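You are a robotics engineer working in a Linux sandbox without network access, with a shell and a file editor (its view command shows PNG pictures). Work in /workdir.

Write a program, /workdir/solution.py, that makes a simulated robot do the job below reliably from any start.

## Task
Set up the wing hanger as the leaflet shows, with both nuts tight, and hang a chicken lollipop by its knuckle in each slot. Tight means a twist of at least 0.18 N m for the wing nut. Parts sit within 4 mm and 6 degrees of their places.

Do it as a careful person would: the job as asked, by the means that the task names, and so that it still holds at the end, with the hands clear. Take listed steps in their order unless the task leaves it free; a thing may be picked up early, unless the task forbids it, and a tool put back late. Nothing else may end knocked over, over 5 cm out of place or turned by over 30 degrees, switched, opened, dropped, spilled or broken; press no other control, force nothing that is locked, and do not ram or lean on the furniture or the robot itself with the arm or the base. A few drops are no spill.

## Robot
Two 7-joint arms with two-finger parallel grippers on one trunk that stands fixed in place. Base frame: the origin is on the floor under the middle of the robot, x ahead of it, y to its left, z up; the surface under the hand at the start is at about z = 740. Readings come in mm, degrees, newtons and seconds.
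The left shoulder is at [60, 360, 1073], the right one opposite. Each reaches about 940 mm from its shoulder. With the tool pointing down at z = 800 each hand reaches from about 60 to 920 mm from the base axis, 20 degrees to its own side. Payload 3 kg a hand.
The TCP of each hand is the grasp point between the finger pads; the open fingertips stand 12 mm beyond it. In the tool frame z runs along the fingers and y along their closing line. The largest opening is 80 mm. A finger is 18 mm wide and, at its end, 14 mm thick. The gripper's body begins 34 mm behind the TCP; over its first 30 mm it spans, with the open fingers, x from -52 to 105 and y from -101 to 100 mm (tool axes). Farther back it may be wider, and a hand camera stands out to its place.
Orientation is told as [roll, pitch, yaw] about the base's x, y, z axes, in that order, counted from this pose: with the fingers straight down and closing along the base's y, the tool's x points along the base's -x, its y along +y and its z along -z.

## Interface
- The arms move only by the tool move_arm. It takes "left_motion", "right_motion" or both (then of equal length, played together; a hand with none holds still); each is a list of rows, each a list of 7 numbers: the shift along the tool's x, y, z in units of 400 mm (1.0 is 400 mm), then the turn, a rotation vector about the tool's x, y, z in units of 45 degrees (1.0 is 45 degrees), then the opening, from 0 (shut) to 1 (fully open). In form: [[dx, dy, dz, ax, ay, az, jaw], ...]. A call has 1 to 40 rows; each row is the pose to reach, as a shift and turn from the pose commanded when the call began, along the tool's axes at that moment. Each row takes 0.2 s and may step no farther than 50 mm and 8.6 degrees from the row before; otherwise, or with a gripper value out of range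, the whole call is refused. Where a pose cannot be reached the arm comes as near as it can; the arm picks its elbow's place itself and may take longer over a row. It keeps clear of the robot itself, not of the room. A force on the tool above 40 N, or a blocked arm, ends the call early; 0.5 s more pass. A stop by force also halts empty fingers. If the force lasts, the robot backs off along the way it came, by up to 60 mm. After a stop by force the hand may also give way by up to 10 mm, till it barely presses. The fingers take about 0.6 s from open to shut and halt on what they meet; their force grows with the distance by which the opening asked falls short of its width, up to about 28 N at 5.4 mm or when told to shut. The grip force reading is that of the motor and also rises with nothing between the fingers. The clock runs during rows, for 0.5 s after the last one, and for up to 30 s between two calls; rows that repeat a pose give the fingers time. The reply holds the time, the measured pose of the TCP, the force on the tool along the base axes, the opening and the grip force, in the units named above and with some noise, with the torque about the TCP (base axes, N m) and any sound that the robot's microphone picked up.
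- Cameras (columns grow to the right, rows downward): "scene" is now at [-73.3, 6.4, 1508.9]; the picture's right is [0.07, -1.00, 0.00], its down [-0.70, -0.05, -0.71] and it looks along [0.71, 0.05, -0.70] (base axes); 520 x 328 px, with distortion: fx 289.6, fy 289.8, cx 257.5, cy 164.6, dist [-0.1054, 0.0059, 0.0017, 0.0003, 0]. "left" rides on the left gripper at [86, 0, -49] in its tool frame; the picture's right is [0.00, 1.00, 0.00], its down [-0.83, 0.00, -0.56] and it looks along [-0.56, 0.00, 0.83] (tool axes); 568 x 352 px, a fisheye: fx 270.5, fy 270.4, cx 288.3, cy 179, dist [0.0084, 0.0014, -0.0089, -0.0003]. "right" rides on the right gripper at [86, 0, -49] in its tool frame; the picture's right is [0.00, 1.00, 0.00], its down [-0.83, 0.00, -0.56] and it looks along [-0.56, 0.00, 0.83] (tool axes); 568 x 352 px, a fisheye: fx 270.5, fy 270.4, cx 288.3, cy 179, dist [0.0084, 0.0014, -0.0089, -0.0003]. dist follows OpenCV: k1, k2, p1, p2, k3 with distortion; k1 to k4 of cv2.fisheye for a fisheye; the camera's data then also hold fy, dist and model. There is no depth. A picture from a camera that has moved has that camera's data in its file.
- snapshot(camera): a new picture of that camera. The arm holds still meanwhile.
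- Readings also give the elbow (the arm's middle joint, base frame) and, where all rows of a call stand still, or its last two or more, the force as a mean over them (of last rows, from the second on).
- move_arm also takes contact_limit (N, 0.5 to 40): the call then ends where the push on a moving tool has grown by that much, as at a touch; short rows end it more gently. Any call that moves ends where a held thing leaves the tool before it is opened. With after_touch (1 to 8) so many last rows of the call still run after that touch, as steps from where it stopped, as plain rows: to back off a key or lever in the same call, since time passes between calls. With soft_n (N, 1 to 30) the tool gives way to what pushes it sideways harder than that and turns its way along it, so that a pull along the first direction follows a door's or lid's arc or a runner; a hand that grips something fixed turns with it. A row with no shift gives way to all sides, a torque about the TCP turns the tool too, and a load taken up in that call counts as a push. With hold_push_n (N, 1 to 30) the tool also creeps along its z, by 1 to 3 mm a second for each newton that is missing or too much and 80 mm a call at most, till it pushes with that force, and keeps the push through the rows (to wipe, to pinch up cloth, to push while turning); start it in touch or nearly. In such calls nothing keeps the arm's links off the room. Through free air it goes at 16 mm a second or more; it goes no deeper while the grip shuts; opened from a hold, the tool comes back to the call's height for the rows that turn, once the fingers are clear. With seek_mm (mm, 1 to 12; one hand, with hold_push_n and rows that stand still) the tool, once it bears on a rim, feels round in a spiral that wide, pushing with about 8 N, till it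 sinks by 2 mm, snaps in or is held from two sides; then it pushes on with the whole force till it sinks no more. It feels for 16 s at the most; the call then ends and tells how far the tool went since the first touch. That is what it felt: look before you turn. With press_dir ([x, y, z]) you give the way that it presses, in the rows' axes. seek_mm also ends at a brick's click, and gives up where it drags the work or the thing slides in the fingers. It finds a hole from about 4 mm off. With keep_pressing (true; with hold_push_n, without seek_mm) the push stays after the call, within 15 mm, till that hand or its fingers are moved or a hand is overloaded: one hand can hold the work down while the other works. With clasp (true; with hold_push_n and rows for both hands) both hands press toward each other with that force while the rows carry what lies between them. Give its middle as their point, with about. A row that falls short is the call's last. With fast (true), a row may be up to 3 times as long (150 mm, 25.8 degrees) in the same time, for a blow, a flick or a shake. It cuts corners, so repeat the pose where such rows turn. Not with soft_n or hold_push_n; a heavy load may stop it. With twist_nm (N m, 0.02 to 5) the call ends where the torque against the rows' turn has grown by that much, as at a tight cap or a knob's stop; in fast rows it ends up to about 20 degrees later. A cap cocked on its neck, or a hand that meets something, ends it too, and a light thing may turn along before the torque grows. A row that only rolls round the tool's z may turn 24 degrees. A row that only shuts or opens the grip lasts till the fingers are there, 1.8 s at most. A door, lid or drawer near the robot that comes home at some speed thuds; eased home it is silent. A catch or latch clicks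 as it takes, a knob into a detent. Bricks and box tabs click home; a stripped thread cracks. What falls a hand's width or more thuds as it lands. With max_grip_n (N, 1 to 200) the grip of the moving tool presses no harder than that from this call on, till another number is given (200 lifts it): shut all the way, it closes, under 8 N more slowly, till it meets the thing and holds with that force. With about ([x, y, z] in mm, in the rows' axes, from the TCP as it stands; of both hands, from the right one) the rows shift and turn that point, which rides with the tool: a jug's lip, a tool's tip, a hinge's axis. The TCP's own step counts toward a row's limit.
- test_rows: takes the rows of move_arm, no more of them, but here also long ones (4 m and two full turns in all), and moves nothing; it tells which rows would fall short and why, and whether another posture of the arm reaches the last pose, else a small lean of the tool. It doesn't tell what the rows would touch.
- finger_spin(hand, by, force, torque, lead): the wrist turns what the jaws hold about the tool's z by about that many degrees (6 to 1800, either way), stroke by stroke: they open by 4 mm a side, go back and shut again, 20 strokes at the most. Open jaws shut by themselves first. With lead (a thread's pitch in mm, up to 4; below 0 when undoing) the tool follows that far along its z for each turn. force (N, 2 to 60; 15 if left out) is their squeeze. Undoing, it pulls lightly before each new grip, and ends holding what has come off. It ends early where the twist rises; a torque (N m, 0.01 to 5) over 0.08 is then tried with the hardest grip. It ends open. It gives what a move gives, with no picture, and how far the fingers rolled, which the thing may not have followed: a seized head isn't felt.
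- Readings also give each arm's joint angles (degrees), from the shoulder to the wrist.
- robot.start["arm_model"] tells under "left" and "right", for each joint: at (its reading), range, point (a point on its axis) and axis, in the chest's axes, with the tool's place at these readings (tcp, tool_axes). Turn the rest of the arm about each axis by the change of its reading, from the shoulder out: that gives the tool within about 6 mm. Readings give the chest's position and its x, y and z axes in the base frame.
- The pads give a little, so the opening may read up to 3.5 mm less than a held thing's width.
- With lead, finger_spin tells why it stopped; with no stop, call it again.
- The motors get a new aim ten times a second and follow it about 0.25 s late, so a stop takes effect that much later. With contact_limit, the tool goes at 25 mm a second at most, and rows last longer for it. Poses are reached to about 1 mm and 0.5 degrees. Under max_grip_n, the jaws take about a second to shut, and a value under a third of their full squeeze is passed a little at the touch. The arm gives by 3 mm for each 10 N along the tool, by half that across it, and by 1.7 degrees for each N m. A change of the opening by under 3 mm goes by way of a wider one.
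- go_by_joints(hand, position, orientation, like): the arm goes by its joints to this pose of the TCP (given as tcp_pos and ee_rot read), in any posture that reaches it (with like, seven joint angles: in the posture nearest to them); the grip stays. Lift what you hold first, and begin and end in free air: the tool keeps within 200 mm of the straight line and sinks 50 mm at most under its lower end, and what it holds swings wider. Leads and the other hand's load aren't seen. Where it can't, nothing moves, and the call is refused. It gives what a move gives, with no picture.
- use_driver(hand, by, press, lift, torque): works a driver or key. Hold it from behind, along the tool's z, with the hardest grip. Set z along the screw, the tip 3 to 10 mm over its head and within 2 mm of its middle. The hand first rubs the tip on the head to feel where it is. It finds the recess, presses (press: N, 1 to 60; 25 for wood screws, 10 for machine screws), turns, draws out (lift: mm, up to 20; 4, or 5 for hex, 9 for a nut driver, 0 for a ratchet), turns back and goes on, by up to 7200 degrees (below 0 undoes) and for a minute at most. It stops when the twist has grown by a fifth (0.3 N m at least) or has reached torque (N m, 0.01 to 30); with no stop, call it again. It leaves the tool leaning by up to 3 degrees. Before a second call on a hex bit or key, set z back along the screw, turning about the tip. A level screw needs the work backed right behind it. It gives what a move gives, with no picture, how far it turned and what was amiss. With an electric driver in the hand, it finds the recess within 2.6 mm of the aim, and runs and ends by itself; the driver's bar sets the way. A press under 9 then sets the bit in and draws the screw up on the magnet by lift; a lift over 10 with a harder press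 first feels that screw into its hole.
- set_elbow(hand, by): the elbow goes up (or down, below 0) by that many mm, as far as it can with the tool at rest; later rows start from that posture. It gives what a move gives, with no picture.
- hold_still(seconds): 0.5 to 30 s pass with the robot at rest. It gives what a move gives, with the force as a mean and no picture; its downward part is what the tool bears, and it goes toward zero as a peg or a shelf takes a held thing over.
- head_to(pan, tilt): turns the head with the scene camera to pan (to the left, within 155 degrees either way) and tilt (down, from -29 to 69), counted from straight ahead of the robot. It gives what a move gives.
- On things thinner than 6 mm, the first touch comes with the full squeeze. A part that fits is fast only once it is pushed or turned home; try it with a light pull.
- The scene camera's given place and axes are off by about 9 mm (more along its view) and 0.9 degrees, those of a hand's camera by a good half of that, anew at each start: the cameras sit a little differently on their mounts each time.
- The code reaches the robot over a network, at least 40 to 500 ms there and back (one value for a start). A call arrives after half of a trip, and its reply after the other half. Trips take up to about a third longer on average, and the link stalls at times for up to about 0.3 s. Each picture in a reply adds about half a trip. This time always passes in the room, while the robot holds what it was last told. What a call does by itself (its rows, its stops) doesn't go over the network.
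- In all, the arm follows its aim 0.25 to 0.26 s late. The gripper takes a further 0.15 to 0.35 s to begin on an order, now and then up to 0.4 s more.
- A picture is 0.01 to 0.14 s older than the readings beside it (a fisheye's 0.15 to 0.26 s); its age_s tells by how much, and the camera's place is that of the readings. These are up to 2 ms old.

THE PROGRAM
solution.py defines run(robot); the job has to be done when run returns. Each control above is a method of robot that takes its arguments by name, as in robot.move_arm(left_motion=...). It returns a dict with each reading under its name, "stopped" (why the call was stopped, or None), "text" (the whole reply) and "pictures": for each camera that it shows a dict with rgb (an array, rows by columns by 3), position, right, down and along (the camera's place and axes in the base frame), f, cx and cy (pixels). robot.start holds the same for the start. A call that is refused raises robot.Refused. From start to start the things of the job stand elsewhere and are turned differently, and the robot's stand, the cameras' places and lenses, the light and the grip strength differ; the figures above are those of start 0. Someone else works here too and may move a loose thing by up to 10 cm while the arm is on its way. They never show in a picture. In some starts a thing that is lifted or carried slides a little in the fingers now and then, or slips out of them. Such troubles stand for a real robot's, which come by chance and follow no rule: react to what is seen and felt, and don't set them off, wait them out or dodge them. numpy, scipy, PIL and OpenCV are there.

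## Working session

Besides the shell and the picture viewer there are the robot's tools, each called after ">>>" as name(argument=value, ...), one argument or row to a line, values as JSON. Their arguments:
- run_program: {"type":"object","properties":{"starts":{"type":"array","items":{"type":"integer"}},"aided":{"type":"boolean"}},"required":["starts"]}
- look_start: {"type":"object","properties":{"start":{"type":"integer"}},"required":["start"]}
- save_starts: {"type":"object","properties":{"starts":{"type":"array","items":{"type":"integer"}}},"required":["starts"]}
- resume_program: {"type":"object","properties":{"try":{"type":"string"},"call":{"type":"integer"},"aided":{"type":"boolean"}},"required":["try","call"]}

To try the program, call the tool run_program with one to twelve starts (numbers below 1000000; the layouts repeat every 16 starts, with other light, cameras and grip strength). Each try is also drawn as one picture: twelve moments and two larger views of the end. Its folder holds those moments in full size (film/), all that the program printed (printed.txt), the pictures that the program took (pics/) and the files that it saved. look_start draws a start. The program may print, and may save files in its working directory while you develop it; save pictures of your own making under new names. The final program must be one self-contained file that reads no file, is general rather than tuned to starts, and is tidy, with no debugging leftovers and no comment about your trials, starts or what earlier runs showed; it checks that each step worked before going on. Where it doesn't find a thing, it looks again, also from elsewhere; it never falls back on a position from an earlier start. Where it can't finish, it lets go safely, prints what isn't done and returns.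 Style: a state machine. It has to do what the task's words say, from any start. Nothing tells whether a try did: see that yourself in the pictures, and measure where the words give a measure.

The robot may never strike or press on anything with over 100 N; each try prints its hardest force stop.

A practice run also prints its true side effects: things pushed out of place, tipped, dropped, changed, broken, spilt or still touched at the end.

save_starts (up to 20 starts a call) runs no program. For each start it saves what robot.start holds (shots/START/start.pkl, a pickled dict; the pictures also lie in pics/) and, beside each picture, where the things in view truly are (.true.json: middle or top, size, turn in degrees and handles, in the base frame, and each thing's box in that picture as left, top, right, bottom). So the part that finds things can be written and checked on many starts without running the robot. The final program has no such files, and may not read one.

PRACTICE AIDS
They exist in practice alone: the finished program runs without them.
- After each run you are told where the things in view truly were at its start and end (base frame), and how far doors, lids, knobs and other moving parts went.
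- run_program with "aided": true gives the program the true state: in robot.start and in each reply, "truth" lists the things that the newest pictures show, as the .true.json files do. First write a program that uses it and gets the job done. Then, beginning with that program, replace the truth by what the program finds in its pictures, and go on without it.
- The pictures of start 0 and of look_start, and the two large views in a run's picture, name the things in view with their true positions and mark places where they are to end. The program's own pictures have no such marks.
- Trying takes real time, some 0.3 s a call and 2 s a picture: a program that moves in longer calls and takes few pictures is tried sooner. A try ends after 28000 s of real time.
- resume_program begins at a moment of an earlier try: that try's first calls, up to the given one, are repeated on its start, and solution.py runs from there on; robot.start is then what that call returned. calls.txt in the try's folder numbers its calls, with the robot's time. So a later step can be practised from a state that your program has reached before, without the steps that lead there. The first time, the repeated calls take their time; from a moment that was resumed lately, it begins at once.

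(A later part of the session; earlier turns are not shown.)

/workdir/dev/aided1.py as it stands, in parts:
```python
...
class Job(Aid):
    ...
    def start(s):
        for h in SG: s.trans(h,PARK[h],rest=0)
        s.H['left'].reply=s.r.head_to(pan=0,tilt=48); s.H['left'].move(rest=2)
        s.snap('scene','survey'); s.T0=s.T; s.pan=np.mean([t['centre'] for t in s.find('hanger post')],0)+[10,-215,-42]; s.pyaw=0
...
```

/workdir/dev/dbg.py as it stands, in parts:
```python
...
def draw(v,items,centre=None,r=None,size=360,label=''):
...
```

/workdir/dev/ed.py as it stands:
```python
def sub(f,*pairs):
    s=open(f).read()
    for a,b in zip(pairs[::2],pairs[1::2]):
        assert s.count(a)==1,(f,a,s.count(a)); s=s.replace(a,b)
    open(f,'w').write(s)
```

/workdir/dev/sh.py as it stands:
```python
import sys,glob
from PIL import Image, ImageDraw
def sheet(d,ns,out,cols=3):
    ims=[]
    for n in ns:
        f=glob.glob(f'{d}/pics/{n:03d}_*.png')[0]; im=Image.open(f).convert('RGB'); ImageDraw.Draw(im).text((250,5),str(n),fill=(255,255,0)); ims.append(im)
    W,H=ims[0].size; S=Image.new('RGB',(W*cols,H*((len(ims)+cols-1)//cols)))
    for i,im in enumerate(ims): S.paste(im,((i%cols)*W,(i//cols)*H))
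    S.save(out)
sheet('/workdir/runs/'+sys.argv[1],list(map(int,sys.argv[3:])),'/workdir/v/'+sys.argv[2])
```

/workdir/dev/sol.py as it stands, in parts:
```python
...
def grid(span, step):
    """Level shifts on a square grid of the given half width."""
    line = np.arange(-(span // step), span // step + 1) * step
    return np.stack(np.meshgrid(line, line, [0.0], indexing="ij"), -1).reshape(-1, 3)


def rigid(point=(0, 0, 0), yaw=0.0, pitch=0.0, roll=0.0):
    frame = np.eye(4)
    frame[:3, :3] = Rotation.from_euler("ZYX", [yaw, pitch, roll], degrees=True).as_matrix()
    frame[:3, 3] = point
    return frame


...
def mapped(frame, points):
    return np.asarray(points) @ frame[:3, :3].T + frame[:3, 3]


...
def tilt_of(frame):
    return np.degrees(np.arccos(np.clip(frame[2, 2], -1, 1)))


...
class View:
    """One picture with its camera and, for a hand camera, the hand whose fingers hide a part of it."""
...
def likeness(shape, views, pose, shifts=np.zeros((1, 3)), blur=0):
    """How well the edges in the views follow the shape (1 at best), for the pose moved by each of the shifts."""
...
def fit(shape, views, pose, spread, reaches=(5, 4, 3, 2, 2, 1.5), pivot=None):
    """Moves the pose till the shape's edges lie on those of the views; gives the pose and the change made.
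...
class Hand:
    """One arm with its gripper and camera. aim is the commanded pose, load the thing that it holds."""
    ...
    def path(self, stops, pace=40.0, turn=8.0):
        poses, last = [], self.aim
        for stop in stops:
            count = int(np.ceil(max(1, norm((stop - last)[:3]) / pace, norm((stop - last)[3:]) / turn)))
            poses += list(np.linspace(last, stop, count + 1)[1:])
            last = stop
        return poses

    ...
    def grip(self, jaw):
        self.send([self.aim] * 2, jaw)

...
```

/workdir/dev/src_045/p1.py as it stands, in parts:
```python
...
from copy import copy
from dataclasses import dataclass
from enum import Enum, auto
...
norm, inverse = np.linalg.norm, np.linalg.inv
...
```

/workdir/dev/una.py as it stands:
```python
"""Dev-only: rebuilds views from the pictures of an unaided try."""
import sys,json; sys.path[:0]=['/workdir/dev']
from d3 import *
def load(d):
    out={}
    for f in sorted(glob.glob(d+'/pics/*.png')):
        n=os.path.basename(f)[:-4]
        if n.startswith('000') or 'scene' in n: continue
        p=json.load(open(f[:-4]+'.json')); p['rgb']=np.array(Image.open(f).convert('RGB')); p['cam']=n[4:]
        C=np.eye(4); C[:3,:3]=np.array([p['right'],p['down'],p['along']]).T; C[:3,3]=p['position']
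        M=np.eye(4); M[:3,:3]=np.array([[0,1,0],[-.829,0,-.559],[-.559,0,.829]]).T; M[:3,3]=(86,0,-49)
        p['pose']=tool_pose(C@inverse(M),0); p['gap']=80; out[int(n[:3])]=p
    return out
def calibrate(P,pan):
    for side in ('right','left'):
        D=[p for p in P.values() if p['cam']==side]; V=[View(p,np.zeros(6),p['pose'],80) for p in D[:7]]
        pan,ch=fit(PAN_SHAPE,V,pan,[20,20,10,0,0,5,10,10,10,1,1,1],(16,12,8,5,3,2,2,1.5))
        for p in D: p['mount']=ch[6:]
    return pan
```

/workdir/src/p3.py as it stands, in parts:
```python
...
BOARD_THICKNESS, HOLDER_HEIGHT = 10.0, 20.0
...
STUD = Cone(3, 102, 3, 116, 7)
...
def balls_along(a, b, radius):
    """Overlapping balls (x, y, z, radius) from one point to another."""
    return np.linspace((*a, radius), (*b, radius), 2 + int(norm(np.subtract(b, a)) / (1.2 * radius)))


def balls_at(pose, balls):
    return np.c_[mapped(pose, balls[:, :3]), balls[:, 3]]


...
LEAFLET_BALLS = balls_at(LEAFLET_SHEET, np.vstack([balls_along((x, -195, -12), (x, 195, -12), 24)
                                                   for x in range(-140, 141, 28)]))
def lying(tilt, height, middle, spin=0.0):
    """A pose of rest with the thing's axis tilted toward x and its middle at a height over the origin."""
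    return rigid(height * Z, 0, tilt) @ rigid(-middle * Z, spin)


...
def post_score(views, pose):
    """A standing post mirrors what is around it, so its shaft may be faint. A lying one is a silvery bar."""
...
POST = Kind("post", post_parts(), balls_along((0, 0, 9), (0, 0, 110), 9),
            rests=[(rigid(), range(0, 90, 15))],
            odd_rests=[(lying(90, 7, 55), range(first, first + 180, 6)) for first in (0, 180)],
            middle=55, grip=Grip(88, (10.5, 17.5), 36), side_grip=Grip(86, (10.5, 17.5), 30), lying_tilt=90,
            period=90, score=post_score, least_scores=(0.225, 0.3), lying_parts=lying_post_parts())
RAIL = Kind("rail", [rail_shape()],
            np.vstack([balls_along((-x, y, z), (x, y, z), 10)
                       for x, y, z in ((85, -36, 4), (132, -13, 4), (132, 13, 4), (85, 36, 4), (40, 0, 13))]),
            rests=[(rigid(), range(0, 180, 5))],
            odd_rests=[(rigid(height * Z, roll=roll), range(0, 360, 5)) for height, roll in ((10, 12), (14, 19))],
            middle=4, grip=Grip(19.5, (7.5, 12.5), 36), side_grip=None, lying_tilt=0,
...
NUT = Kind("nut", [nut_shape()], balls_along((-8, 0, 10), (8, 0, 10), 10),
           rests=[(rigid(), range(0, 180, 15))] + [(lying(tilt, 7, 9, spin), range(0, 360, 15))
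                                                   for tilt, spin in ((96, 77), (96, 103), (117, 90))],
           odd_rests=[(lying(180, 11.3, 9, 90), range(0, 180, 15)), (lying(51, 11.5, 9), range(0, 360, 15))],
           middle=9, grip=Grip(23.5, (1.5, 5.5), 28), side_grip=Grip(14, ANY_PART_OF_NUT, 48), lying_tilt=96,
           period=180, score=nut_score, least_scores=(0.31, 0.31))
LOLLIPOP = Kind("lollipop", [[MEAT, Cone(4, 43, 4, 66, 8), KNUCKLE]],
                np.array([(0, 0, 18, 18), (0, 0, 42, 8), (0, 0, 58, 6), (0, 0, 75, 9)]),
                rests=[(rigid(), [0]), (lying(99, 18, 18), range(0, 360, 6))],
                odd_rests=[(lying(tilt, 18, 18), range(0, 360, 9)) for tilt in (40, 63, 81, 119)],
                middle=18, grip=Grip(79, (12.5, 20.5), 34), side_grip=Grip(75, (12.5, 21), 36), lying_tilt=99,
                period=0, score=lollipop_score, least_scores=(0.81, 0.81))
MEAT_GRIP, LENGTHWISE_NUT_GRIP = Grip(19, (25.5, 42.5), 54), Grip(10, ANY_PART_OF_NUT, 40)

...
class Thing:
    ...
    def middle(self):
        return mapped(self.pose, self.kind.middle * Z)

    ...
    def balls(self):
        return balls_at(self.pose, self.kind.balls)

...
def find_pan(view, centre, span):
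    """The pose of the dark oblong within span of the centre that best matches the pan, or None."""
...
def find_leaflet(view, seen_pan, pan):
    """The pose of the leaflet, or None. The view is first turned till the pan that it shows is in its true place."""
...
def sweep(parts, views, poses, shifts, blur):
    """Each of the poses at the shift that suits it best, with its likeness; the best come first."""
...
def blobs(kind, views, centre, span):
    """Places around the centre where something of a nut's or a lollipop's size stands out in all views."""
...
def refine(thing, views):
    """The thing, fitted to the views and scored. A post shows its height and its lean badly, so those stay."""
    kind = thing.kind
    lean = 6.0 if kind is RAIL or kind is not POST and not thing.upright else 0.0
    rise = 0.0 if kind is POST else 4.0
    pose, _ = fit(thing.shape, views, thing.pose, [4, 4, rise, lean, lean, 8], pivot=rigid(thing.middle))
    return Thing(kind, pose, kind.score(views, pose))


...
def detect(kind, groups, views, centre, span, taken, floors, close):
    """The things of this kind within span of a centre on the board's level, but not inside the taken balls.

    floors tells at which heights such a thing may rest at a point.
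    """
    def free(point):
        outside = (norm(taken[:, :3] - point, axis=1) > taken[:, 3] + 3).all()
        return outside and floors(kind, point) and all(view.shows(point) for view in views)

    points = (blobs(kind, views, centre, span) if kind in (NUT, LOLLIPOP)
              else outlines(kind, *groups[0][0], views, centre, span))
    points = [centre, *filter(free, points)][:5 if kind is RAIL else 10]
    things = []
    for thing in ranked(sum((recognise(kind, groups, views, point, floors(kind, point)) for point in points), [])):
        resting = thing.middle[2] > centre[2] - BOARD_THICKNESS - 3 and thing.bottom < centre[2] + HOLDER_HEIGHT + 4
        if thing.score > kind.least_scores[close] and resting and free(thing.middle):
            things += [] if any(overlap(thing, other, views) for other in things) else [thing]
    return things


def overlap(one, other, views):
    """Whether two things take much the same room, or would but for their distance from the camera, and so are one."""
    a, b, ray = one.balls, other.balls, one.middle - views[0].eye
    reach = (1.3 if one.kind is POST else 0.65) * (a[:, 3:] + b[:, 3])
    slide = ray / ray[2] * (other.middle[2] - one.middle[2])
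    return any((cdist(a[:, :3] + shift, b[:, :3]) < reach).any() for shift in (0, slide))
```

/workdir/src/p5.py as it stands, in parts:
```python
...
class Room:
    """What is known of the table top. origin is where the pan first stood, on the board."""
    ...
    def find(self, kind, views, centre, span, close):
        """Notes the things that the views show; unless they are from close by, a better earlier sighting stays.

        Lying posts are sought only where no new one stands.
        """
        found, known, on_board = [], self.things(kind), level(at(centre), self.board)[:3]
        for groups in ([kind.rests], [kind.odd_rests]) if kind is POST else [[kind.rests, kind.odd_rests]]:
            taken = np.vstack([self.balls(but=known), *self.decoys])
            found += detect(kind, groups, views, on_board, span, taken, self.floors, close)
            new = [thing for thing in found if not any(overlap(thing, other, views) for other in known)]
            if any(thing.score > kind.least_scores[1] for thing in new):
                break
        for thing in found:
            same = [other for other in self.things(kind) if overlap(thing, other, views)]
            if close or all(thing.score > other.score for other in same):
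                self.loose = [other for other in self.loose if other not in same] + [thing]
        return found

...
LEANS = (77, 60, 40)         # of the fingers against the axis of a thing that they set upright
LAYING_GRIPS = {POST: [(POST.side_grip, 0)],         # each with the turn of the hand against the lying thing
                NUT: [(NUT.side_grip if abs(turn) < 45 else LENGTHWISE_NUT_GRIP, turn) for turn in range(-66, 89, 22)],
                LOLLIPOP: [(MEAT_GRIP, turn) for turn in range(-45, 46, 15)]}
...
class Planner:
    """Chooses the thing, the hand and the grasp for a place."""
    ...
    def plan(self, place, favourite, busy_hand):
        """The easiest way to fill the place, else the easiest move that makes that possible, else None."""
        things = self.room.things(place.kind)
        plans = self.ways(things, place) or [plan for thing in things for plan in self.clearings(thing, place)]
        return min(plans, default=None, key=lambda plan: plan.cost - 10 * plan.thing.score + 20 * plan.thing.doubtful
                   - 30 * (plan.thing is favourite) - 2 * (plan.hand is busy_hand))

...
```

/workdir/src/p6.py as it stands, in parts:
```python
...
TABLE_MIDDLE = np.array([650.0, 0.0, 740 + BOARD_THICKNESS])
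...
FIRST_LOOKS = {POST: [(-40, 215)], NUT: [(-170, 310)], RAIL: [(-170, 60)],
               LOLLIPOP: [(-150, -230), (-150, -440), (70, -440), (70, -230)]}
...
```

```bash
cd /workdir; for s in 144 154 159; do ls runs/045_start$s/pics/*.png | sed 's/.*\///;s/.png//;s/_right/R/;s/_left/L/' | sort -n | tr '\n' ' '; echo; done; sed -n 100,175p runs/045_start144/calls.txt | sed 's/ s move_arm//' | tr '\n' ';'; echo; sed -n 115,200p runs/045_start154/calls.txt | sed 's/ s move_arm//' | tr '\n' ';'
```

```text
000L 000R 000_scene 012_scene 018R 021R 024R 028R 032R 034R 039R 050L 053L 057L 060L 063L 065L 071L 080L 082L 085L 087L 090L 092L 102R 104R 107R 109R 112R 114R 117R 119R 127L 130L 132L 145L 154L 156L 159L 161L 163L 177L 179L 182L 184L 186L 188L 193L 195L 198L 200L 202L 205L 207L 209L 213L 215L 219L 222L 224L 226L 238R 240R 248L 250L 253L 255L 258L 260L 264L 266L 269L 271L 276L 279L 286R 288R 290R 292R 302L 304L 306L 310L 313L 315L 319L 321L 324L 327L 330L 334L 340R 342R 344R 347R 357L 359L 362L 364L 367L 369L 372L 374L 378L 380L 383L 385L 393R 395R 397R 399R 
000L 000R 000_scene 010_scene 015R 018R 021R 025R 029R 032R 039R 048L 052L 055L 059L 061L 064L 069L 077L 079L 082L 084L 087L 090L 097R 100R 104R 107R 110R 112R 115R 117R 123L 125L 127L 143L 152L 154L 158L 160L 162L 179L 181L 183L 185L 187L 189L 195L 197L 200L 202L 204L 206L 210L 212L 216L 218L 222L 225L 228L 232L 239R 242R 244R 246R 256L 258L 262L 264L 267L 269L 273L 275L 278L 281L 285L 288L 295R 298R 300R 303R 314L 316L 318L 321L 325L 327L 330L 332L 337L 341L 345L 348L 356R 358R 360R 362R 371L 374L 377L 398L 400L 402L 404L 408L 410L 413L 415L 420L 423L 427L 430L 437R 439R 441R 444R 
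000L 000R 000_scene 009_scene 015R 018R 021R 025R 027R 030R 036R 045L 048L 052L 056L 058L 062L 068L 078L 080L 083L 085L 088L 090L 100R 102R 105R 107R 109R 112R 115R 117R 125L 127L 130L 144L 153L 155L 158L 161L 163L 177L 179L 182L 184L 187L 198L 208L 210L 212L 214L 216L 219L 223L 239L 250L 252L 257L 260L 263L 278L 355L 357L 360L 363L 368L 390L 392L 395L 404L 479L 481L 484L 487L 489L 505L 513L 515L 518L 520L 522L 534L 543L 545L 548L 550L 553L 567L 576L 578L 581L 583L 585L 600L 609L 611L 613L 615L 617L 635L 637L 639L 641L 643L 657L 667L 669L 675R 677R 680R 691R 700R 702R 706R 708R 712R 735L 737L 741L 743L 747L 770L 772L 778L 802L 804L 806L 814L 823L 825L 832R 834R 836R 838R 841R 843R 846R 848R 854L 857L 859L 862L 865L 867L 869L 871L 874L 877L 879L 881L 884L 886L 901L 903L 910R 912R 914R 916R 919R 921R 924R 926R 932L 935L 938L 940L 943L 945L 948L 950L 954L 956L 959L 961L 969R 971R 973R 975R 978R 980R 983R 985R 992L 995L 997L 999L 1003L 1005L 1007L 1009L 1012L 1015L 1018L 1020L 1028R 1030R 1032R 1034R 1037R 1039R 1041R 1043R 1048L 1051L 1055L 1057L 1060L 1062L 1064L 1066L 1070L 1072L 1075L 1077L 1083L 1086L 1100L 1102L 
100 187.8 s go_by_joints;101 189.3;102 191.7;103 194.3;104 194.4 s snapshot;105 195.9;106 196.0 s snapshot;107 198.8;108 198.8 s snapshot;109 199.9;110 201.0;111 202.0;112 204.6;113 205.6;114 207.2;115 208.9;116 209.9;117 211.5;118 213.1;119 215.1;120 215.2 s snapshot;121 216.4;122 217.4;123 218.4;124 221.4;125 222.8;126 224.2;127 225.6;128 225.7 s snapshot;129 227.2;130 227.3 s snapshot;131 229.9;132 230.0 s snapshot;133 231.5;134 231.6 s snapshot;135 234.4;136 234.5 s snapshot;137 235.6;138 238.2;139 239.2;140 240.2;141 241.2;142 242.9;143 244.5;144 246.6;145 247.6;146 249.0;147 250.5;148 252.4;149 252.5 s snapshot;150 254.0;151 254.1 s snapshot;152 256.0;153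 256.1 s snapshot;154 257.6;155 257.7 s snapshot;156 259.4;157 259.5 s snapshot;158 261.0;159 261.1 s snapshot;160 262.6;161 263.6;162 264.8;163 266.2;164 266.3 s snapshot;165 267.8;166 267.9 s snapshot;167 278.0;168 278.1 s snapshot;169 279.6;170 279.7 s snapshot;171 291.4;172 291.5 s snapshot;173 293.0;174 293.1 s snapshot;175 303.9;
115 214.4;116 216.6;117 216.9 s snapshot;118 218.5;119 219.7;120 220.9;121 223.7;122 225.3;123 226.8;124 228.4;125 228.7 s snapshot;126 230.5;127 230.7 s snapshot;128 232.8;129 234.5;130 234.7 s snapshot;131 236.4;132 236.7 s snapshot;133 239.7;134 240.0 s snapshot;135 241.3;136 242.5;137 243.7;138 246.5;139 247.6;140 248.8;141 250.0;142 251.5;143 253.3;144 255.2;145 256.4;146 258.0;147 259.7;148 261.2;149 261.5 s snapshot;150 263.2;151 263.5 s snapshot;152 265.7;153 265.9 s snapshot;154 267.6;155 267.9 s snapshot;156 269.9;157 270.2 s snapshot;158 271.8;159 272.1 s snapshot;160 273.9;161 275.1;162 276.4;163 278.0;164 278.4 s snapshot;165 280.1;166 280.4 s snapshot;167 290.9;168 291.1 s snapshot;169 292.8;170 293.1 s snapshot;171 303.9;172 304.1 s snapshot;173 305.8;174 306.2 s snapshot;175 315.6;176 317.3;177 317.6 s snapshot;178 319.3;179 319.5 s snapshot;180 330.1;181 332.2;182 332.4 s snapshot;183 334.1;184 334.4 s snapshot;185 345.3;186 347.7;187 348.0 s snapshot;188 349.6 s go_by_joints;189 351.2;190 351.4 s snapshot;191 361.5;192 363.7;193 363.9 s snapshot;194 365.6 s go_by_joints;195 367.1;196 367.4 s snapshot;197 377.3 s go_by_joints;198 378.8;199 380.2;200 381.9;
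```

```bash
cd /workdir; python3 dev/sh.py 045_start144 a.png 177 182 186 188 193 195; python3 dev/sh.py 045_start154 b.png 179 181 185; python3 dev/sh.py 045_start159 c.png 177 635 700 706 712 735; python3 - <<'E'
from PIL import Image
ims=[Image.open(f'/workdir/v/{n}.png') for n in 'abc']; S=Image.new('RGB',(ims[0].width,sum(i.height for i in ims))); y=0
for i in ims: S.paste(i,(0,y)); y+=i.height
S.save('/workdir/v/d.png')
E
```

```text
(no output)
```

View /workdir/v/d.png

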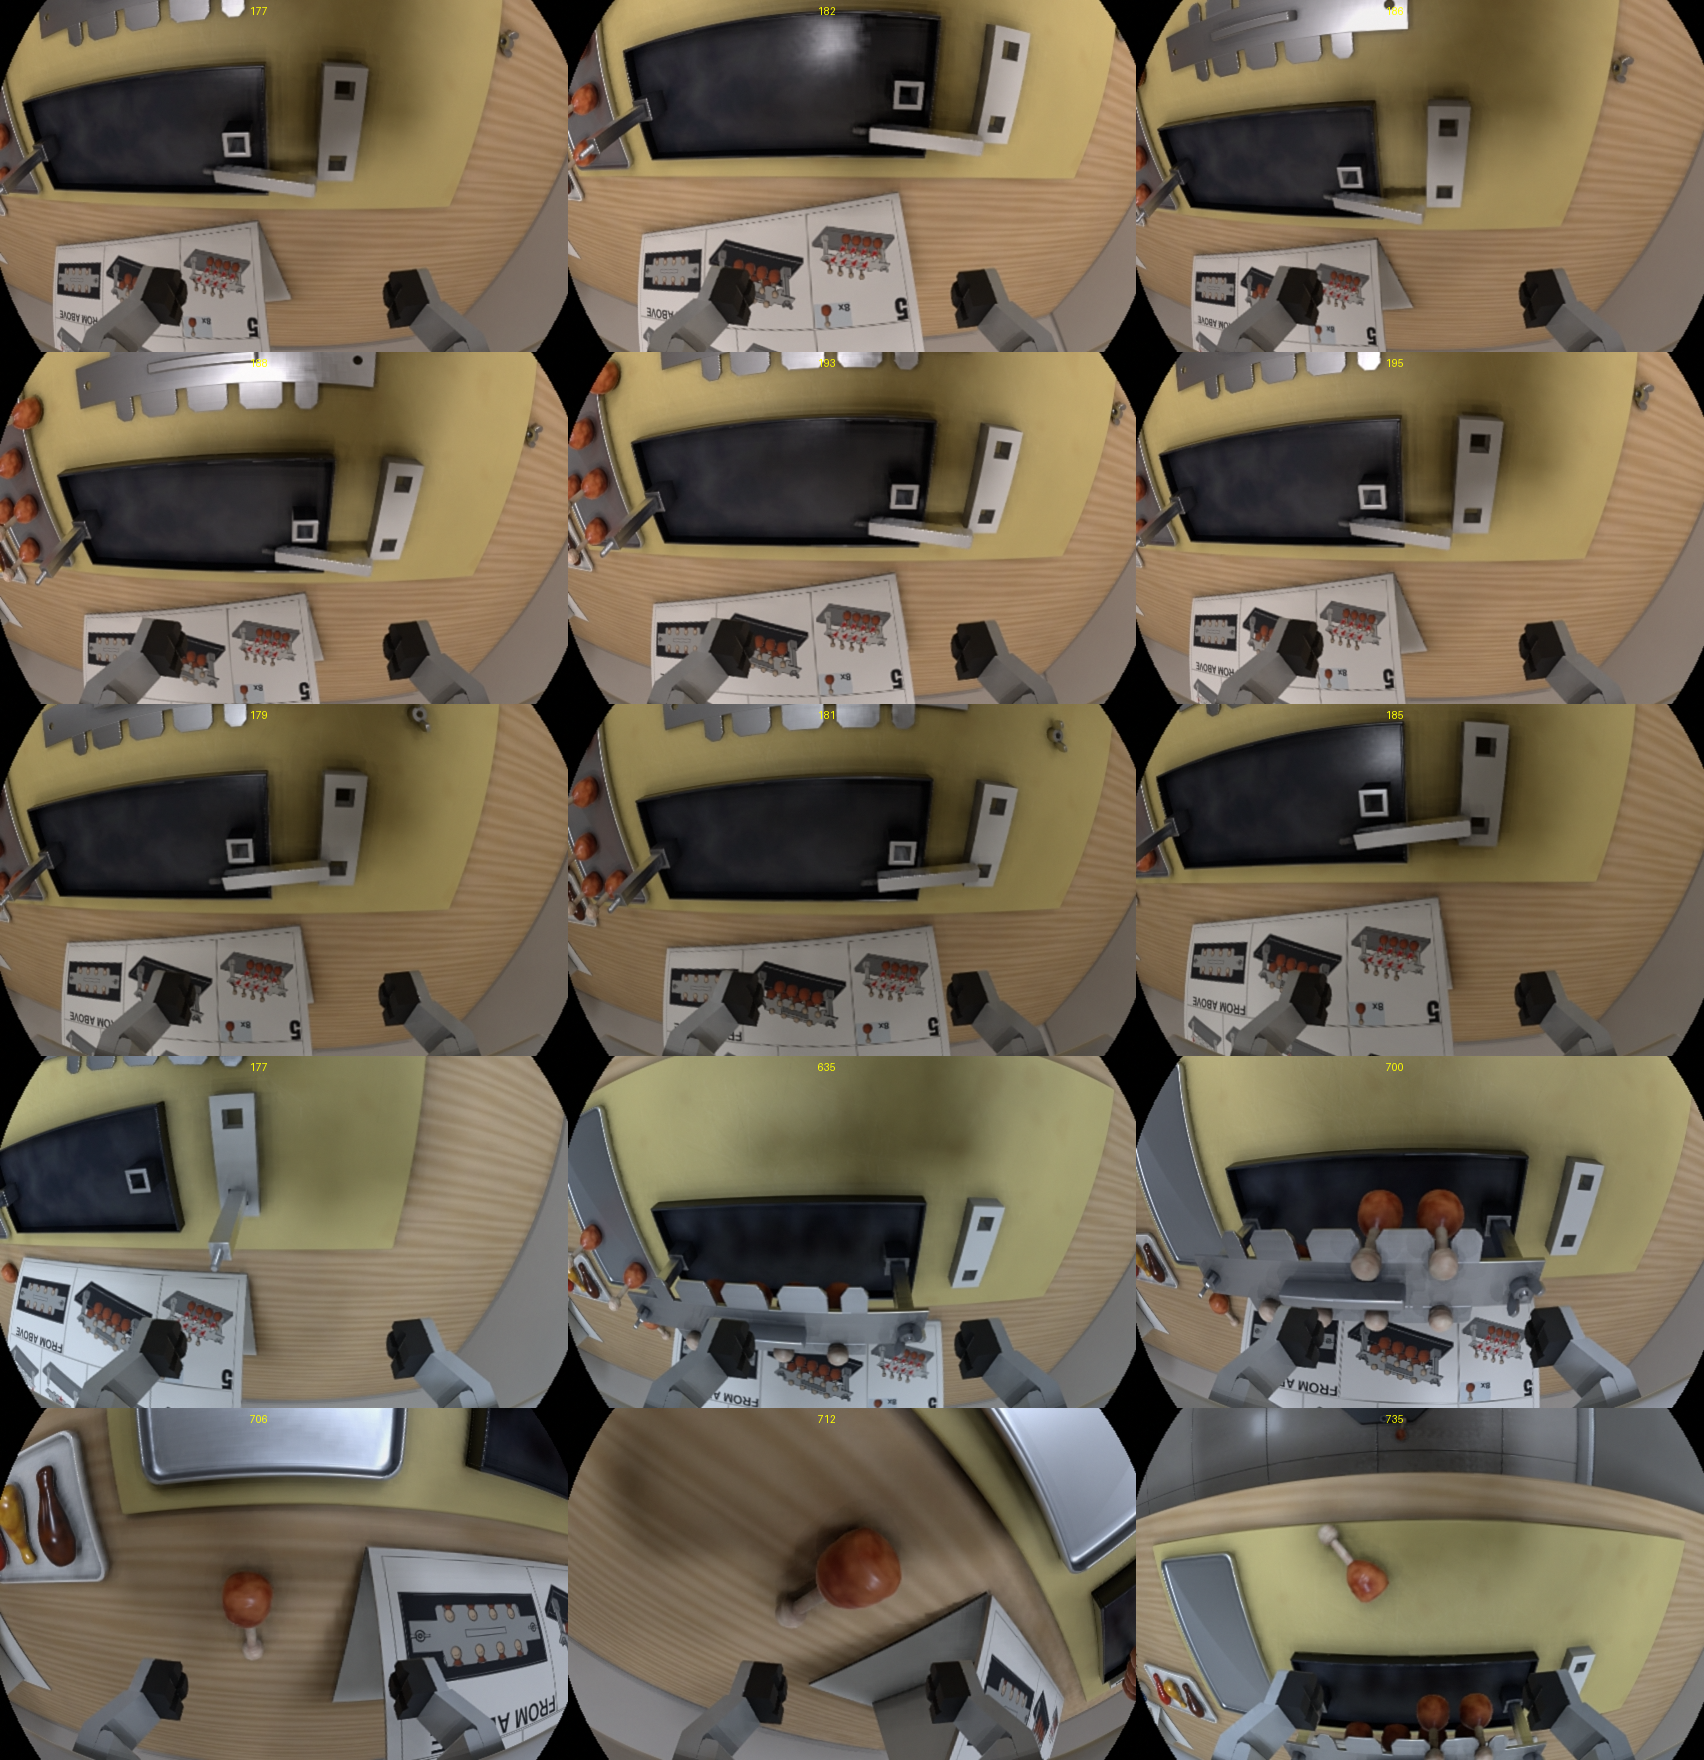

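```bash
cd /workdir; cat dev/res.py | head -60; cat dev/stub_res.py dev/res.json dev/stub_part.py; cat dev/part.py | head -30; sed -n 545,575p runs/045_start159/calls.txt | sed 's/ s move_arm//' | tr '\n' ';'; cat > dev/z8.py <<'E'
import sys; sys.path[:0]=['/workdir/dev']
from una import *
ims=[]; out={}
for s,p0,mid,yaw,ns,prs in ((144,(730,60),(770,199,773),-97,(177,179,182,184,186,188,193,195),((177,179),(182,184),(186,188),(193,195),(198,200),(202,205),(207,209))),(154,(580,60),(610,207,775),-82,(179,181,183,185,187,189,195,197),((179,181),(183,185),(187,189),(195,197),(200,202),(204,206)))):
    P=load(f'/workdir/runs/045_start{s}'); pan=calibrate(P,rigid((*p0,750)))
    def V(n,g=80): p=P[n]; return View(p,p['mount'],p['pose'],g)
    vs=[V(n) for n in ns]; t=Thing(POST,rigid((*mid[:2],750),yaw)@lying(105,24,55))
    _,pose=sweep(POST.lying_parts,vs,[rigid((*mid[:2],750),yaw+d)@lying(105,24,55) for d in range(-9,10,3)],grid(10,2),1.5)[0]
    pose,ch=fit(t.shape,vs,pose,[4,4,4,6,6,8],pivot=rigid(mapped(pose,55*Z))); T=Thing(POST,pose)
    print(s,T.middle,round(tilt_of(pose),1),round(T.direction),pose[2,:3].round(2).tolist()); out[s]=(P,pan,pose,prs)
    for a,b in prs:
        w=[V(a),V(b)]; r=[]
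        for tilt,h in ((90,11),(98,18),(112,28)):
            g=rigid((*T.middle[:2],750),T.direction)@lying(tilt,h,55); _,g=sweep(POST.lying_parts,w,[g],grid(18,3),1.5)[0]
            f,_=fit(t.shape,w,g,[4,4,4,6,6,8],pivot=rigid(mapped(g,55*Z))); r.append((Thing(POST,f).middle-T.middle,round(tilt_of(f)),round(post_score(w,f),2)))
        print(a,P[a]['pose'][:3],'score',round(post_score(w,pose),2),[round(likeness(p,w,pose)[0],2) for p in POST.lying_parts+[[STUD]]],r)
        ims.append(draw(w[0],[(t.shape,pose)],T.middle,75,260,str(a)))
pickle.dump(out,open('/workdir/dev/z8.pkl','wb')); sheet(ims,'z8.png',7)
E
python3 dev/z8.py | sed 's/array//g;s/np.float64//g'
```

```text
"""Dev-only: goes on from a set-up hanger and lets lollipops go near it, to exercise the recovery."""
import main,json,pickle,una; from main import *
class Res(Logged):
    def __init__(s,robot):
        s.cfg=json.load(open('/workdir/dev/res.json')); old=pickle.load(open('/workdir/shots/0/start.pkl','rb'))
        robot.start={**old,**robot.start}
        super().__init__(robot); s.todo=list(s.cfg['drops']); s.now=None
    def calibrate(s):
        c=s.cfg; r=s.room; P=una.load('/workdir/runs/'+c['try']); pan=una.calibrate(P,rigid((*c['pan'],750)))
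        for h in s.hands: h.mount=next(p['mount'] for p in P.values() if p['cam']==h.side); h.park()
        f=sorted(una.glob.glob('/workdir/runs/'+c['try']+'/pics/*scene.png'))[1]; p=json.load(open(f[:-4]+'.json')); p['rgb']=np.array(una.Image.open(f).convert('RGB')); v=View(p)
        r.leaflet=balls_at(find_leaflet(v,find_pan(v,TABLE_MIDDLE,330),pan),LEAFLET_BALLS); r.origin=r.pan=pan
        r.holder=balls_along(r.point(-45,215),r.point(25,215),24)
        for p in r.places[:5]: p.filled=p.inspected=True
        h=s.hands[1]; seat=r.seat(r.rail); put=min(holds(h,RAIL,seat,0),key=lambda q:abs(h.winding(q)))
        r.rail.plan=Plan(0,h,Thing(RAIL,seat),RAIL.grip,put,put,hold=inverse(seat)@tool_frame(put))
        s.slots=r.places[5:]; r.places=r.places[:5]; ZONES[:]=[(-170,0),(50,0)]; r.tidy=lambda:None
        return State.SURVEY
    def survey(s):
        for z in FIRST_LOOKS[LOLLIPOP][:s.cfg.get('zones',4)]: s.scan(LOLLIPOP,s.room.point(*z))
        s.stock=s.room.loose; s.room.loose=[]; s.leaf=s.room.leaflet; return State.CHOOSE
    def nxt(s):
        r=s.room; s.now=s.todo.pop(0); r.places.append(s.slots[s.now[0]]); s.dropped=False; s.drawn_from=None
        s.stock.sort(key=lambda t:-t.middle[1]); r.loose=[s.stock.pop(0)]; r.leaflet=np.vstack([s.leaf]+[t.balls for t in s.stock])
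    def choose(s):
        if s.now and s.dropped and not s.cfg['recover']: s.room.places.pop()
        st=super().choose() if s.now else State.INSPECT
        if st in(State.INSPECT,State.FINISH) and s.todo:
            s.room.places=[p for p in s.room.places if p.filled]; s.nxt(); return State.CHOOSE
        return st
    def put_in(s,put):
        if not s.dropped and s.now[1] is not None:
            s.dropped=True; h=s.hand; o=s.room.way_out(s.place); h.move(moved(put,s.now[1]*o+s.now[2]*Z),rest=2)
            print('FORCED DROP',s.now,f1(h.pose)); h.grip(h.gap+10); h.grip(0); raise Setback('dropped')
        return super().put_in(put)
    def after(s,n):
        super().after(n); o=s.room.origin[:3,3]
        if n in('draw_forward','push_back'): print('   pan now',f1(s.room.pan[:3,3]-o),'%.1f'%yaw_of(s.room.pan),[(t['name'],t['centre'],t['yaw'],t['tilt']) for t in s.robot.truth if t['name'] in('drip pan','slotted rail')])
        if n in('recover','search'):
            print('   true',[(f1(np.array(t['centre'])-o),t['yaw'],t['tilt']) for t in s.robot.truth if 'lolli' in t['name'] and t['centre'][1]>o[1]-165 and t['centre'][2]<825])
            print('   seen',[(f1(mapped(t.pose,42*Z)-o),int(t.direction),int(tilt_of(t.pose)),round(float(t.score),2)) for t in s.room.things(LOLLIPOP)])
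import sys, traceback; sys.path.insert(0,'/workdir/dev')
import main as m, res
def run(robot):
    out=sys.stdout; sys.stdout=open('log.txt','w',buffering=1)
    try: j=m.run(robot,res.Res); print('undone',[p.name for p in j.room.places if not p.filled][:2],'setbacks',j.setbacks,file=out)
    except Exception: traceback.print_exc(file=sys.stdout); print('CRASH',file=out)
    sys.stdout=out
{"try":"037_start104","pan":[680,60],"recover":false,"drops":[[0,47,8],[2,47,8],[3,58,90],[1,47,14],[4,47,8],[6,47,14],[7,58,90]]}
import sys, traceback; sys.path.insert(0,'/workdir/dev')
import main as m, part
def run(robot):
    out=sys.stdout; sys.stdout=open('log.txt','w',buffering=1)
    try: j=m.run(robot,part.Part); print('undone',[p.name for p in j.room.places if not p.filled][:2],'setbacks',j.setbacks,file=out)
    except Exception: traceback.print_exc(file=sys.stdout); print('CRASH',file=out)
    sys.stdout=out
"""Dev-only partial tests: righting of lying lollipops, or forced drops of parts."""
import main; from main import *
class Part(Logged):
    mode=None; dropped=()
    def choose(s):
        if s.mode is None:
            L=[t for t in s.room.things(LOLLIPOP) if not t.upright]; T=[t for t in s.robot.start['truth'] if 'lolli' in t['name'] and t['tilt']>20]
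            s.mode='lolly' if L or T else 'drop'; print('MODE',s.mode,[(t['centre'],t['yaw']+90) for t in T])
        if s.mode=='drop':
            if s.room.places[3].plan or s.setbacks>12: return State.FINISH
            return super().choose()
        s.place=s.room.places[5]
        if s.setbacks>0: return State.FINISH
        if s.plan and s.plan.result and s.plan.result.upright and s.plan.result in s.room.loose:
            s.plan=Plan(0,s.plan.hand,s.plan.result,None,s.plan.put,s.plan.put); s.plan.grip=LOLLIPOP.grip; return State.EXAMINE
        L=[t for t in s.room.things(LOLLIPOP) if not t.upright]
        s.plan=min((p for t in L for p in s.planner.rightings(t)),default=None,key=lambda p:p.cost-30*(p.thing is s.examined))
        if s.plan is None: print('no plan',len(L),len(s.room.things(LOLLIPOP))); return State.FINISH
        return State.PICK if s.plan.thing is s.examined else State.EXAMINE
    def tighten(s): s.let_go(s.hand,44); return State.FINISH
    def pick(s):
        st=super().pick(); k=s.plan.thing.kind
        if s.mode=='drop' and k not in s.dropped:
            s.dropped+=(k,); h=s.hand; g=int(s.room.pan[0,3]+s.room.pan[1,3]+5)//10%3
            if g==1: h.move(up(h.aim,40),moved(h.aim,(0,-30,70)))
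            if g==2: h.move(level(h.aim,960)); h.move(level(0.5*(h.aim+s.plan.put),960))
            print('FORCED DROP',k.name,f1(h.pose)); h.grip(h.gap+10); h.grip(0); raise Setback('dropped')
        return st
545 873.9;546 875.8;547 877.6;548 879.7;549 879.8 s snapshot;550 881.1;551 882.1;552 883.1;553 886.0;554 887.5;555 889.0;556 890.6;557 892.1;558 892.3 s snapshot;559 893.8;560 893.9 s snapshot;561 896.7;562 896.9 s snapshot;563 898.4;564 898.5 s snapshot;565 902.0;566 902.2 s snapshot;567 903.3;568 904.3;569 905.4;570 908.0;571 909.1;572 910.1;573 911.2;574 912.6;575 914.3;144 [770.8 201.4 774.5] 106.3 -88 [-0.96, 0.03, -0.28]
177 [713.9 227.3 940.3] score 0.49 [(0.81), (0.49), (0.48)] [(([  1.1,   0.6, -10.8]), 92, (-0.28)), (([ 0.7,  0.5, -1.1]), 104, (0.49)), (([-2.5,  0.2,  3.4]), 108, (0.45))]
182 [757.8 142.8 941.1] score 0.51 [(0.87), (0.54), (0.44)] [(([  1.3,   0.4, -10.8]), 92, (0.28)), (([ 0.4,  0.2, -0.8]), 106, (0.51)), (([-1.6,  0.2,  2.8]), 108, (0.47))]
186 [678.3 252.3 942.3] score 0.48 [(0.8), (0.48), (0.44)] [(([ -1.1,   1. , -10.6]), 90, (-0.46)), (([ 1.7, -0.1, -1.6]), 106, (0.47)), (([ 0.2, -0.1,  0.1]), 107, (0.48))]
193 [713.7 142.5 940.8] score 0.5 [(0.81), (0.52), (0.48)] [(([  0.6,   0.6, -10.4]), 91, (-0.34)), (([ 0.2, -0.2, -0.6]), 106, (0.49)), (([-0.5, -0.3,  0.5]), 107, (0.49))]
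198 [754.5 193.8 941.5] score 0.49 [(0.87), (0.49), (0.46)] [(([  0.6,   0.9, -10.7]), 91, (-0.03)), (([ 0.3,  0.2, -0.2]), 106, (0.5)), (([-0.6,  0.3,  1.4]), 107, (0.49))]
202 [533.1 277.  941.4] score 0.41 [(0.75), (0.42), (0.26)] [(([ -0.1,  -0.1, -15.4]), 87, (-0.17)), (([ 2.2,  1.5, -5.1]), 98, (-0.19)), (([ 3.2, -1.2,  1.3]), 111, (-0.06))]
207 [738.   67.  941.1] score 0.54 [(0.77), (0.56), (0.57)] [(([ -6.3,   0. , -10.5]), 92, (-1.03)), (([-17.7,  -6. ,  -5.7]), 93, (-1.24)), (([-1. , -0.4,  1.5]), 105, (0.53))]
154 [609.3 209.6 775.1] 92.4 -82 [-1.0, 0.03, -0.04]
179 [565.3 226.1 939.9] score 0.48 [(0.79), (0.46), (0.54)] [(([-12.4,  -6.4, -15.2]), 92, (-0.78)), (([ 0.2,  0.7, -5.9]), 97, (0.19)), (([-17.2,   3.2,   3.5]), 115, (-1.14))]
183 [610.3 139.7 941. ] score 0.52 [(0.83), (0.55), (0.46)] [(([-13.4,  -6.9, -13. ]), 91, (-1.16)), (([ 0. , -0.4, -0.2]), 93, (0.52)), (([-18.3,   3.3,   1.8]), 114, (-1.22))]
187 [527.3 249.3 937.9] score 0.44 [(0.78), (0.41), (0.53)] [(([-11.8,  -6.1, -15. ]), 91, (-0.75)), (([-7. , -0.1, -8.5]), 95, (-0.74)), (([-18.4,   7.8,   3.7]), 113, (-0.22))]
195 [562.7 141.  938.8] score 0.49 [(0.8), (0.48), (0.56)] [(([-12.2,  -6. , -15.3]), 92, (-0.78)), (([-14.8,  -7.9, -10.8]), 91, (-0.72)), (([-16.8,   3.1,   3.1]), 115, (-1.09))]
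200 [605.2 194.  939.9] score 0.51 [(0.87), (0.57), (0.36)] [(([-12.8,  -7.1, -14.1]), 91, (-1.25)), (([ 0.5, -0.1, -1.1]), 93, (0.47)), (([-18.6,   5.9,   2.4]), 115, (-1.32))]
204 [387.6 279.4 936.8] score 0.27 [(0.8), (0.15), (0.38)] [(([-16. ,  -6.8, -14.1]), 89, (-0.48)), (([-14.7,   3.1,  -5.9]), 97, (-0.67)), (([16. , -8.7,  1.6]), 111, (-0.39))]
```

View /workdir/v/z8.png

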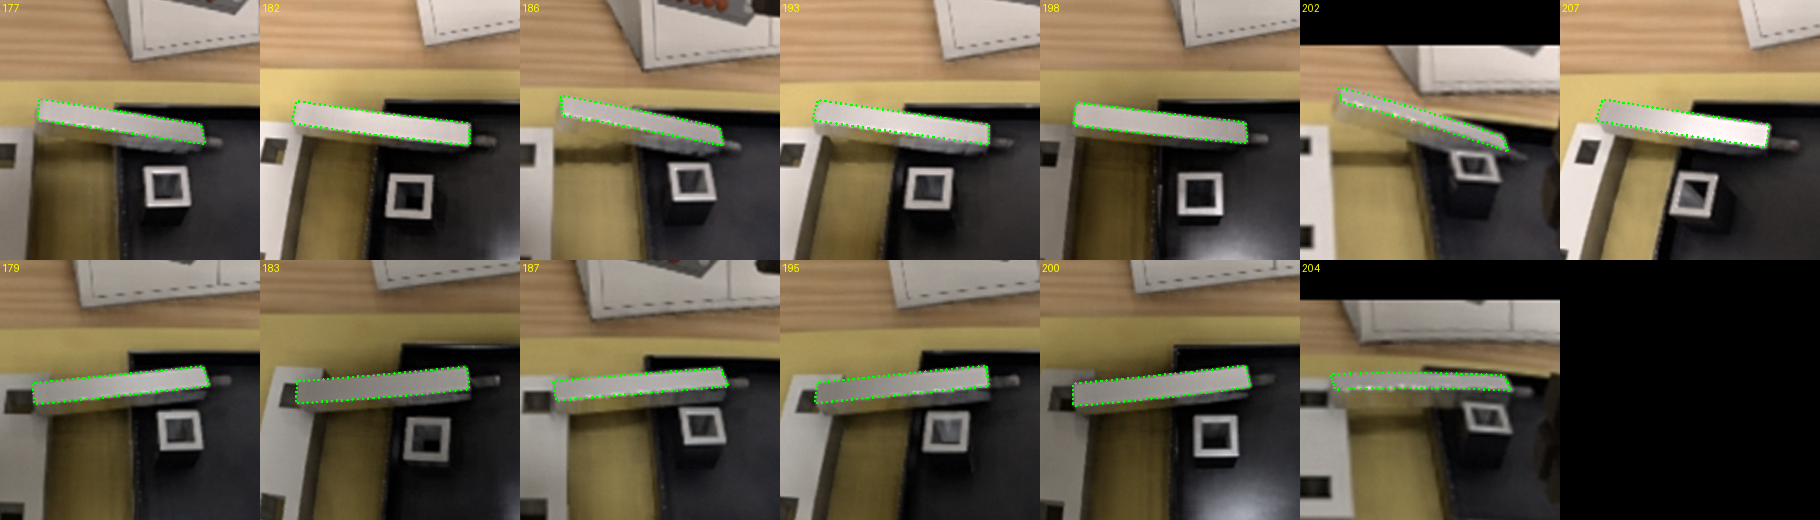

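```bash
cd /workdir; python3 - <<'E'
import sys; sys.path.insert(0,'dev')
from ed import sub
sub('src/p3.py','''MEAT_GRIP, LENGTHWISE''','''PROPPED_POST = [(lying(tilt, height, 55), range(first, first + 180, 6)) for first in (0, 180)      # across a rim
                for tilt, height in ((90, 24), (107, 23), (73, 21), (100, 15), (80, 15))]
MEAT_GRIP, LENGTHWISE''',
'''    """The thing, fitted to the views and scored. A post shows its height and its lean badly, so those stay."""
    kind = thing.kind
    lean = 6.0 if kind is RAIL or kind is not POST and not thing.upright else 0.0
    rise = 0.0 if kind is POST else 4.0
''','''    """The thing, fitted to the views and scored. A standing post shows its height badly, so that stays."""
    kind = thing.kind
    lean = 6.0 if kind is RAIL or not thing.upright else 0.0
    rise = 0.0 if kind is POST and thing.upright else 4.0
''','''    things = []
    for thing in ranked(sum((recognise(kind, groups, views, point, floors(kind, point)) for point in points), [])):
        resting = thing.middle[2] > centre[2] - BOARD_THICKNESS - 3 and thing.bottom < centre[2] + HOLDER_HEIGHT + 4
        if thing.score > kind.least_scores[close] and resting and free(thing.middle):
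            things += [] if any(overlap(thing, other, views) for other in things) else [thing]
    return things
''','''    return [thing for point in points for thing in recognise(kind, groups, views, point, floors(kind, point))
            if thing.score > kind.least_scores[close] and resting(thing) and free(thing.middle)]


def distinct(sightings, views):
    """The best one of each set of sightings that show the same thing."""
    things = []
    for thing in ranked(sightings):
        things += [] if any(overlap(thing, other, views) for other in things) else [thing]
    return things
''','''    points = (blobs(kind''','''    def resting(thing):
        return thing.middle[2] > centre[2] - BOARD_THICKNESS - 3 and thing.bottom < centre[2] + HOLDER_HEIGHT + 4

    points = (blobs(kind''')
sub('src/p5.py','''        for groups in ([kind.rests], [kind.odd_rests]) if kind is POST else [[kind.rests, kind.odd_rests]]:
            taken = np.vstack([self.balls(but=known), *self.decoys])
            found += detect(kind, groups, views, on_board, span, taken, self.floors, close)
            new = [thing for thing in found if not any(overlap(thing, other, views) for other in known)]
            if any(thing.score > kind.least_scores[1] for thing in new):
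''','''        taken, groups = np.vstack([self.balls(but=known), *self.decoys]), [kind.rests, kind.odd_rests]
        for tried in [[rests] for rests in (*groups, PROPPED_POST)] if kind is POST else [groups]:
            found = distinct(found + detect(kind, tried, views, on_board, span, taken, self.floors, close), views)
            new = [thing for thing in found if not any(overlap(thing, other, views) for other in known)]
            if any(thing.upright and thing.score > kind.least_scores[1] for thing in new):
''','''LAYING_GRIPS = {POST: [(POST.side_grip, 0)],         # each with the turn of the hand against the lying thing
''','''# The grips in which a lying thing is moved, each with the turn of the hand against the thing.
LAYING_GRIPS = {POST: [(replace(POST.side_grip, height=height), 0) for height in (50, 68, 32, 86, 14)],
''')
sub('src/p1.py','import dataclass','import dataclass, replace')
E
python3 build.py; cat > dev/z9.py <<'E'
import sys; sys.path[:0]=['/workdir/dev']
from una import *
from multiprocessing import Pool
import types
D=pickle.load(open('/workdir/dev/z8.pkl','rb'))
def one(s):
    P,pan,pose,prs=D[s]; T=Thing(POST,pose); log=[]
    def V(n,g=80): p=P[n]; return View(p,p['mount'],p['pose'],g)
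    rob=types.SimpleNamespace(start=pickle.load(open('/workdir/shots/0/start.pkl','rb'))); hands=[Hand(rob,'right'),Hand(rob,'left')]
    room=Room(); room.origin=room.pan=pan; room.places[0].filled=True; room.holder=balls_along(room.point(-45,215),room.point(25,215),24)
    f=sorted(glob.glob(f'/workdir/runs/045_start{s}/pics/*scene.png'))[1]; p=json.load(open(f[:-4]+'.json')); p['rgb']=np.array(Image.open(f).convert('RGB')); v=View(p)
    room.leaflet=balls_at(find_leaflet(v,find_pan(v,TABLE_MIDDLE,330),pan),LEAFLET_BALLS)
    ns=sorted(P)
    for k,(kind,z) in zip(range(16,28,2),[(NUT,(-170,310)),(RAIL,(-170,60))]+[(LOLLIPOP,z) for z in FIRST_LOOKS[LOLLIPOP]]): room.find(kind,[V(ns[k]),V(ns[k+1])],room.point(*z),170,False)
    base=list(room.loose); i=ns.index(prs[-1][1])+1; more=list(zip(ns[i:i+10:2],ns[i+1:i+10:2]))
    for j,(a,b) in enumerate(list(prs)+more):
        room.loose=list(base); t0=time.time(); c=(P[a]['pose']+P[b]['pose'])[:3]/2+[18,0,0]
        F=room.find(POST,[V(a),V(b)],c,170,False)
        log.append(f'{s} {a} {mapped(inverse(pan),c)[:2]} {time.time()-t0:.0f}s '+str([(t.middle-T.middle,round(tilt_of(t.pose)),round(t.direction),round(float(t.score),2)) for t in F]))
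        if j==0:
            t0=time.time(); pl=Planner(room,hands).plan(room.places[1],None,None)
            log.append(f'   plan {time.time()-t0:.0f}s '+(str((round(pl.cost),pl.hand.side,pl.grip.height,pl.pick,pl.put,pl.result.upright)) if pl else 'None'))
    return '\n'.join(log)
for r in Pool(2).map(one,[144,154]): print(r)
E
export OMP_NUM_THREADS=1 OPENBLAS_NUM_THREADS=1; time python3 dev/z9.py | sed 's/array//g;s/np.float64//g'; grep -l "POST" dev/[uvwx]*.py; grep -l "FORCED DROP post" runs/*/log.txt
```

```text
144 177 [  1.2 124.5] 24s []
   plan 0s None
144 182 [ 45.2 124.3] 23s [(([ 0.1,  0.2, -0.4]), 106, -88, 0.51)]
144 186 [-33.9 149.9] 29s []
144 193 [  0.9 124.8] 22s []
144 198 [ 42.1 174.7] 25s []
144 202 [-177.9  174.7] 27s []
144 207 [ 25.2 -35.9] 26s [(([-1.3, -0.8,  2. ]), 105, -89, 0.53)]
144 213 [ 43.  394.2] 24s []
144 219 [-177.6  -45.4] 20s [(([-151.7, -338.7,   30.7]), 0, 0, 0.23)]
144 224 [-110.8 -198.6] 23s []
144 238 [-109.1 -198.1] 24s [(([ -42.6, -356.5,  -12.4]), 103, 179, 0.26)]
144 248 [ 89.  241.8] 24s []
154 179 [  2.5 125.1] 26s [(([-0.9,  9.9, -0.5]), 89, 98, 0.38)]
   plan 0s (60, 'left', 68, ([606.7, 232.4, 775. , -82.3,   0. ,   0. ]), ([400.5, 399.1, 758.8,   0.1,  -1.5,  -0. ]), np.False_)
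154 183 [ 48.  122.5] 22s [(([-1.6,  9.8,  0.4]), 88, 98, 0.44)]
154 187 [-35.1 147.9] 30s [(([ 0.4,  0.3, -0.3]), 92, -82, 0.44)]
154 195 [  1.8 124.1] 27s [(([-0.8, 10.1, -0.4]), 88, 98, 0.38)]
154 200 [ 45.2 175.8] 26s [(([ 0.1, -0.3, -0.1]), 92, -82, 0.52)]
154 204 [-173.1  178.4] 28s []
154 210 [ 45.7 -45.6] 24s [(([-1.5, 10.5, -0. ]), 88, 98, 0.3)]
154 216 [ 47.9 396.8] 24s []
154 222 [-176.1  -45.6] 25s []
154 228 [-178.1  393.7] 25s []
154 239 [  37.9 -264.9] 21s []
dev/u2.py
dev/u3.py
dev/u8.py
dev/u9.py
dev/v4.py
dev/v5.py
dev/v6.py
dev/v8.py
dev/w3.py
dev/w5.py
dev/w6.py
runs/019_start33/log.txt
runs/019_start35/log.txt
runs/019_start38/log.txt
runs/019_start40/log.txt
runs/027_start49/log.txt
runs/027_start51/log.txt
runs/027_start54/log.txt
runs/030_start1/log.txt
runs/030_start3/log.txt
runs/030_start8/log.txt
real	5m43.692s
user	11m7.043s
sys	0m1.855s
```

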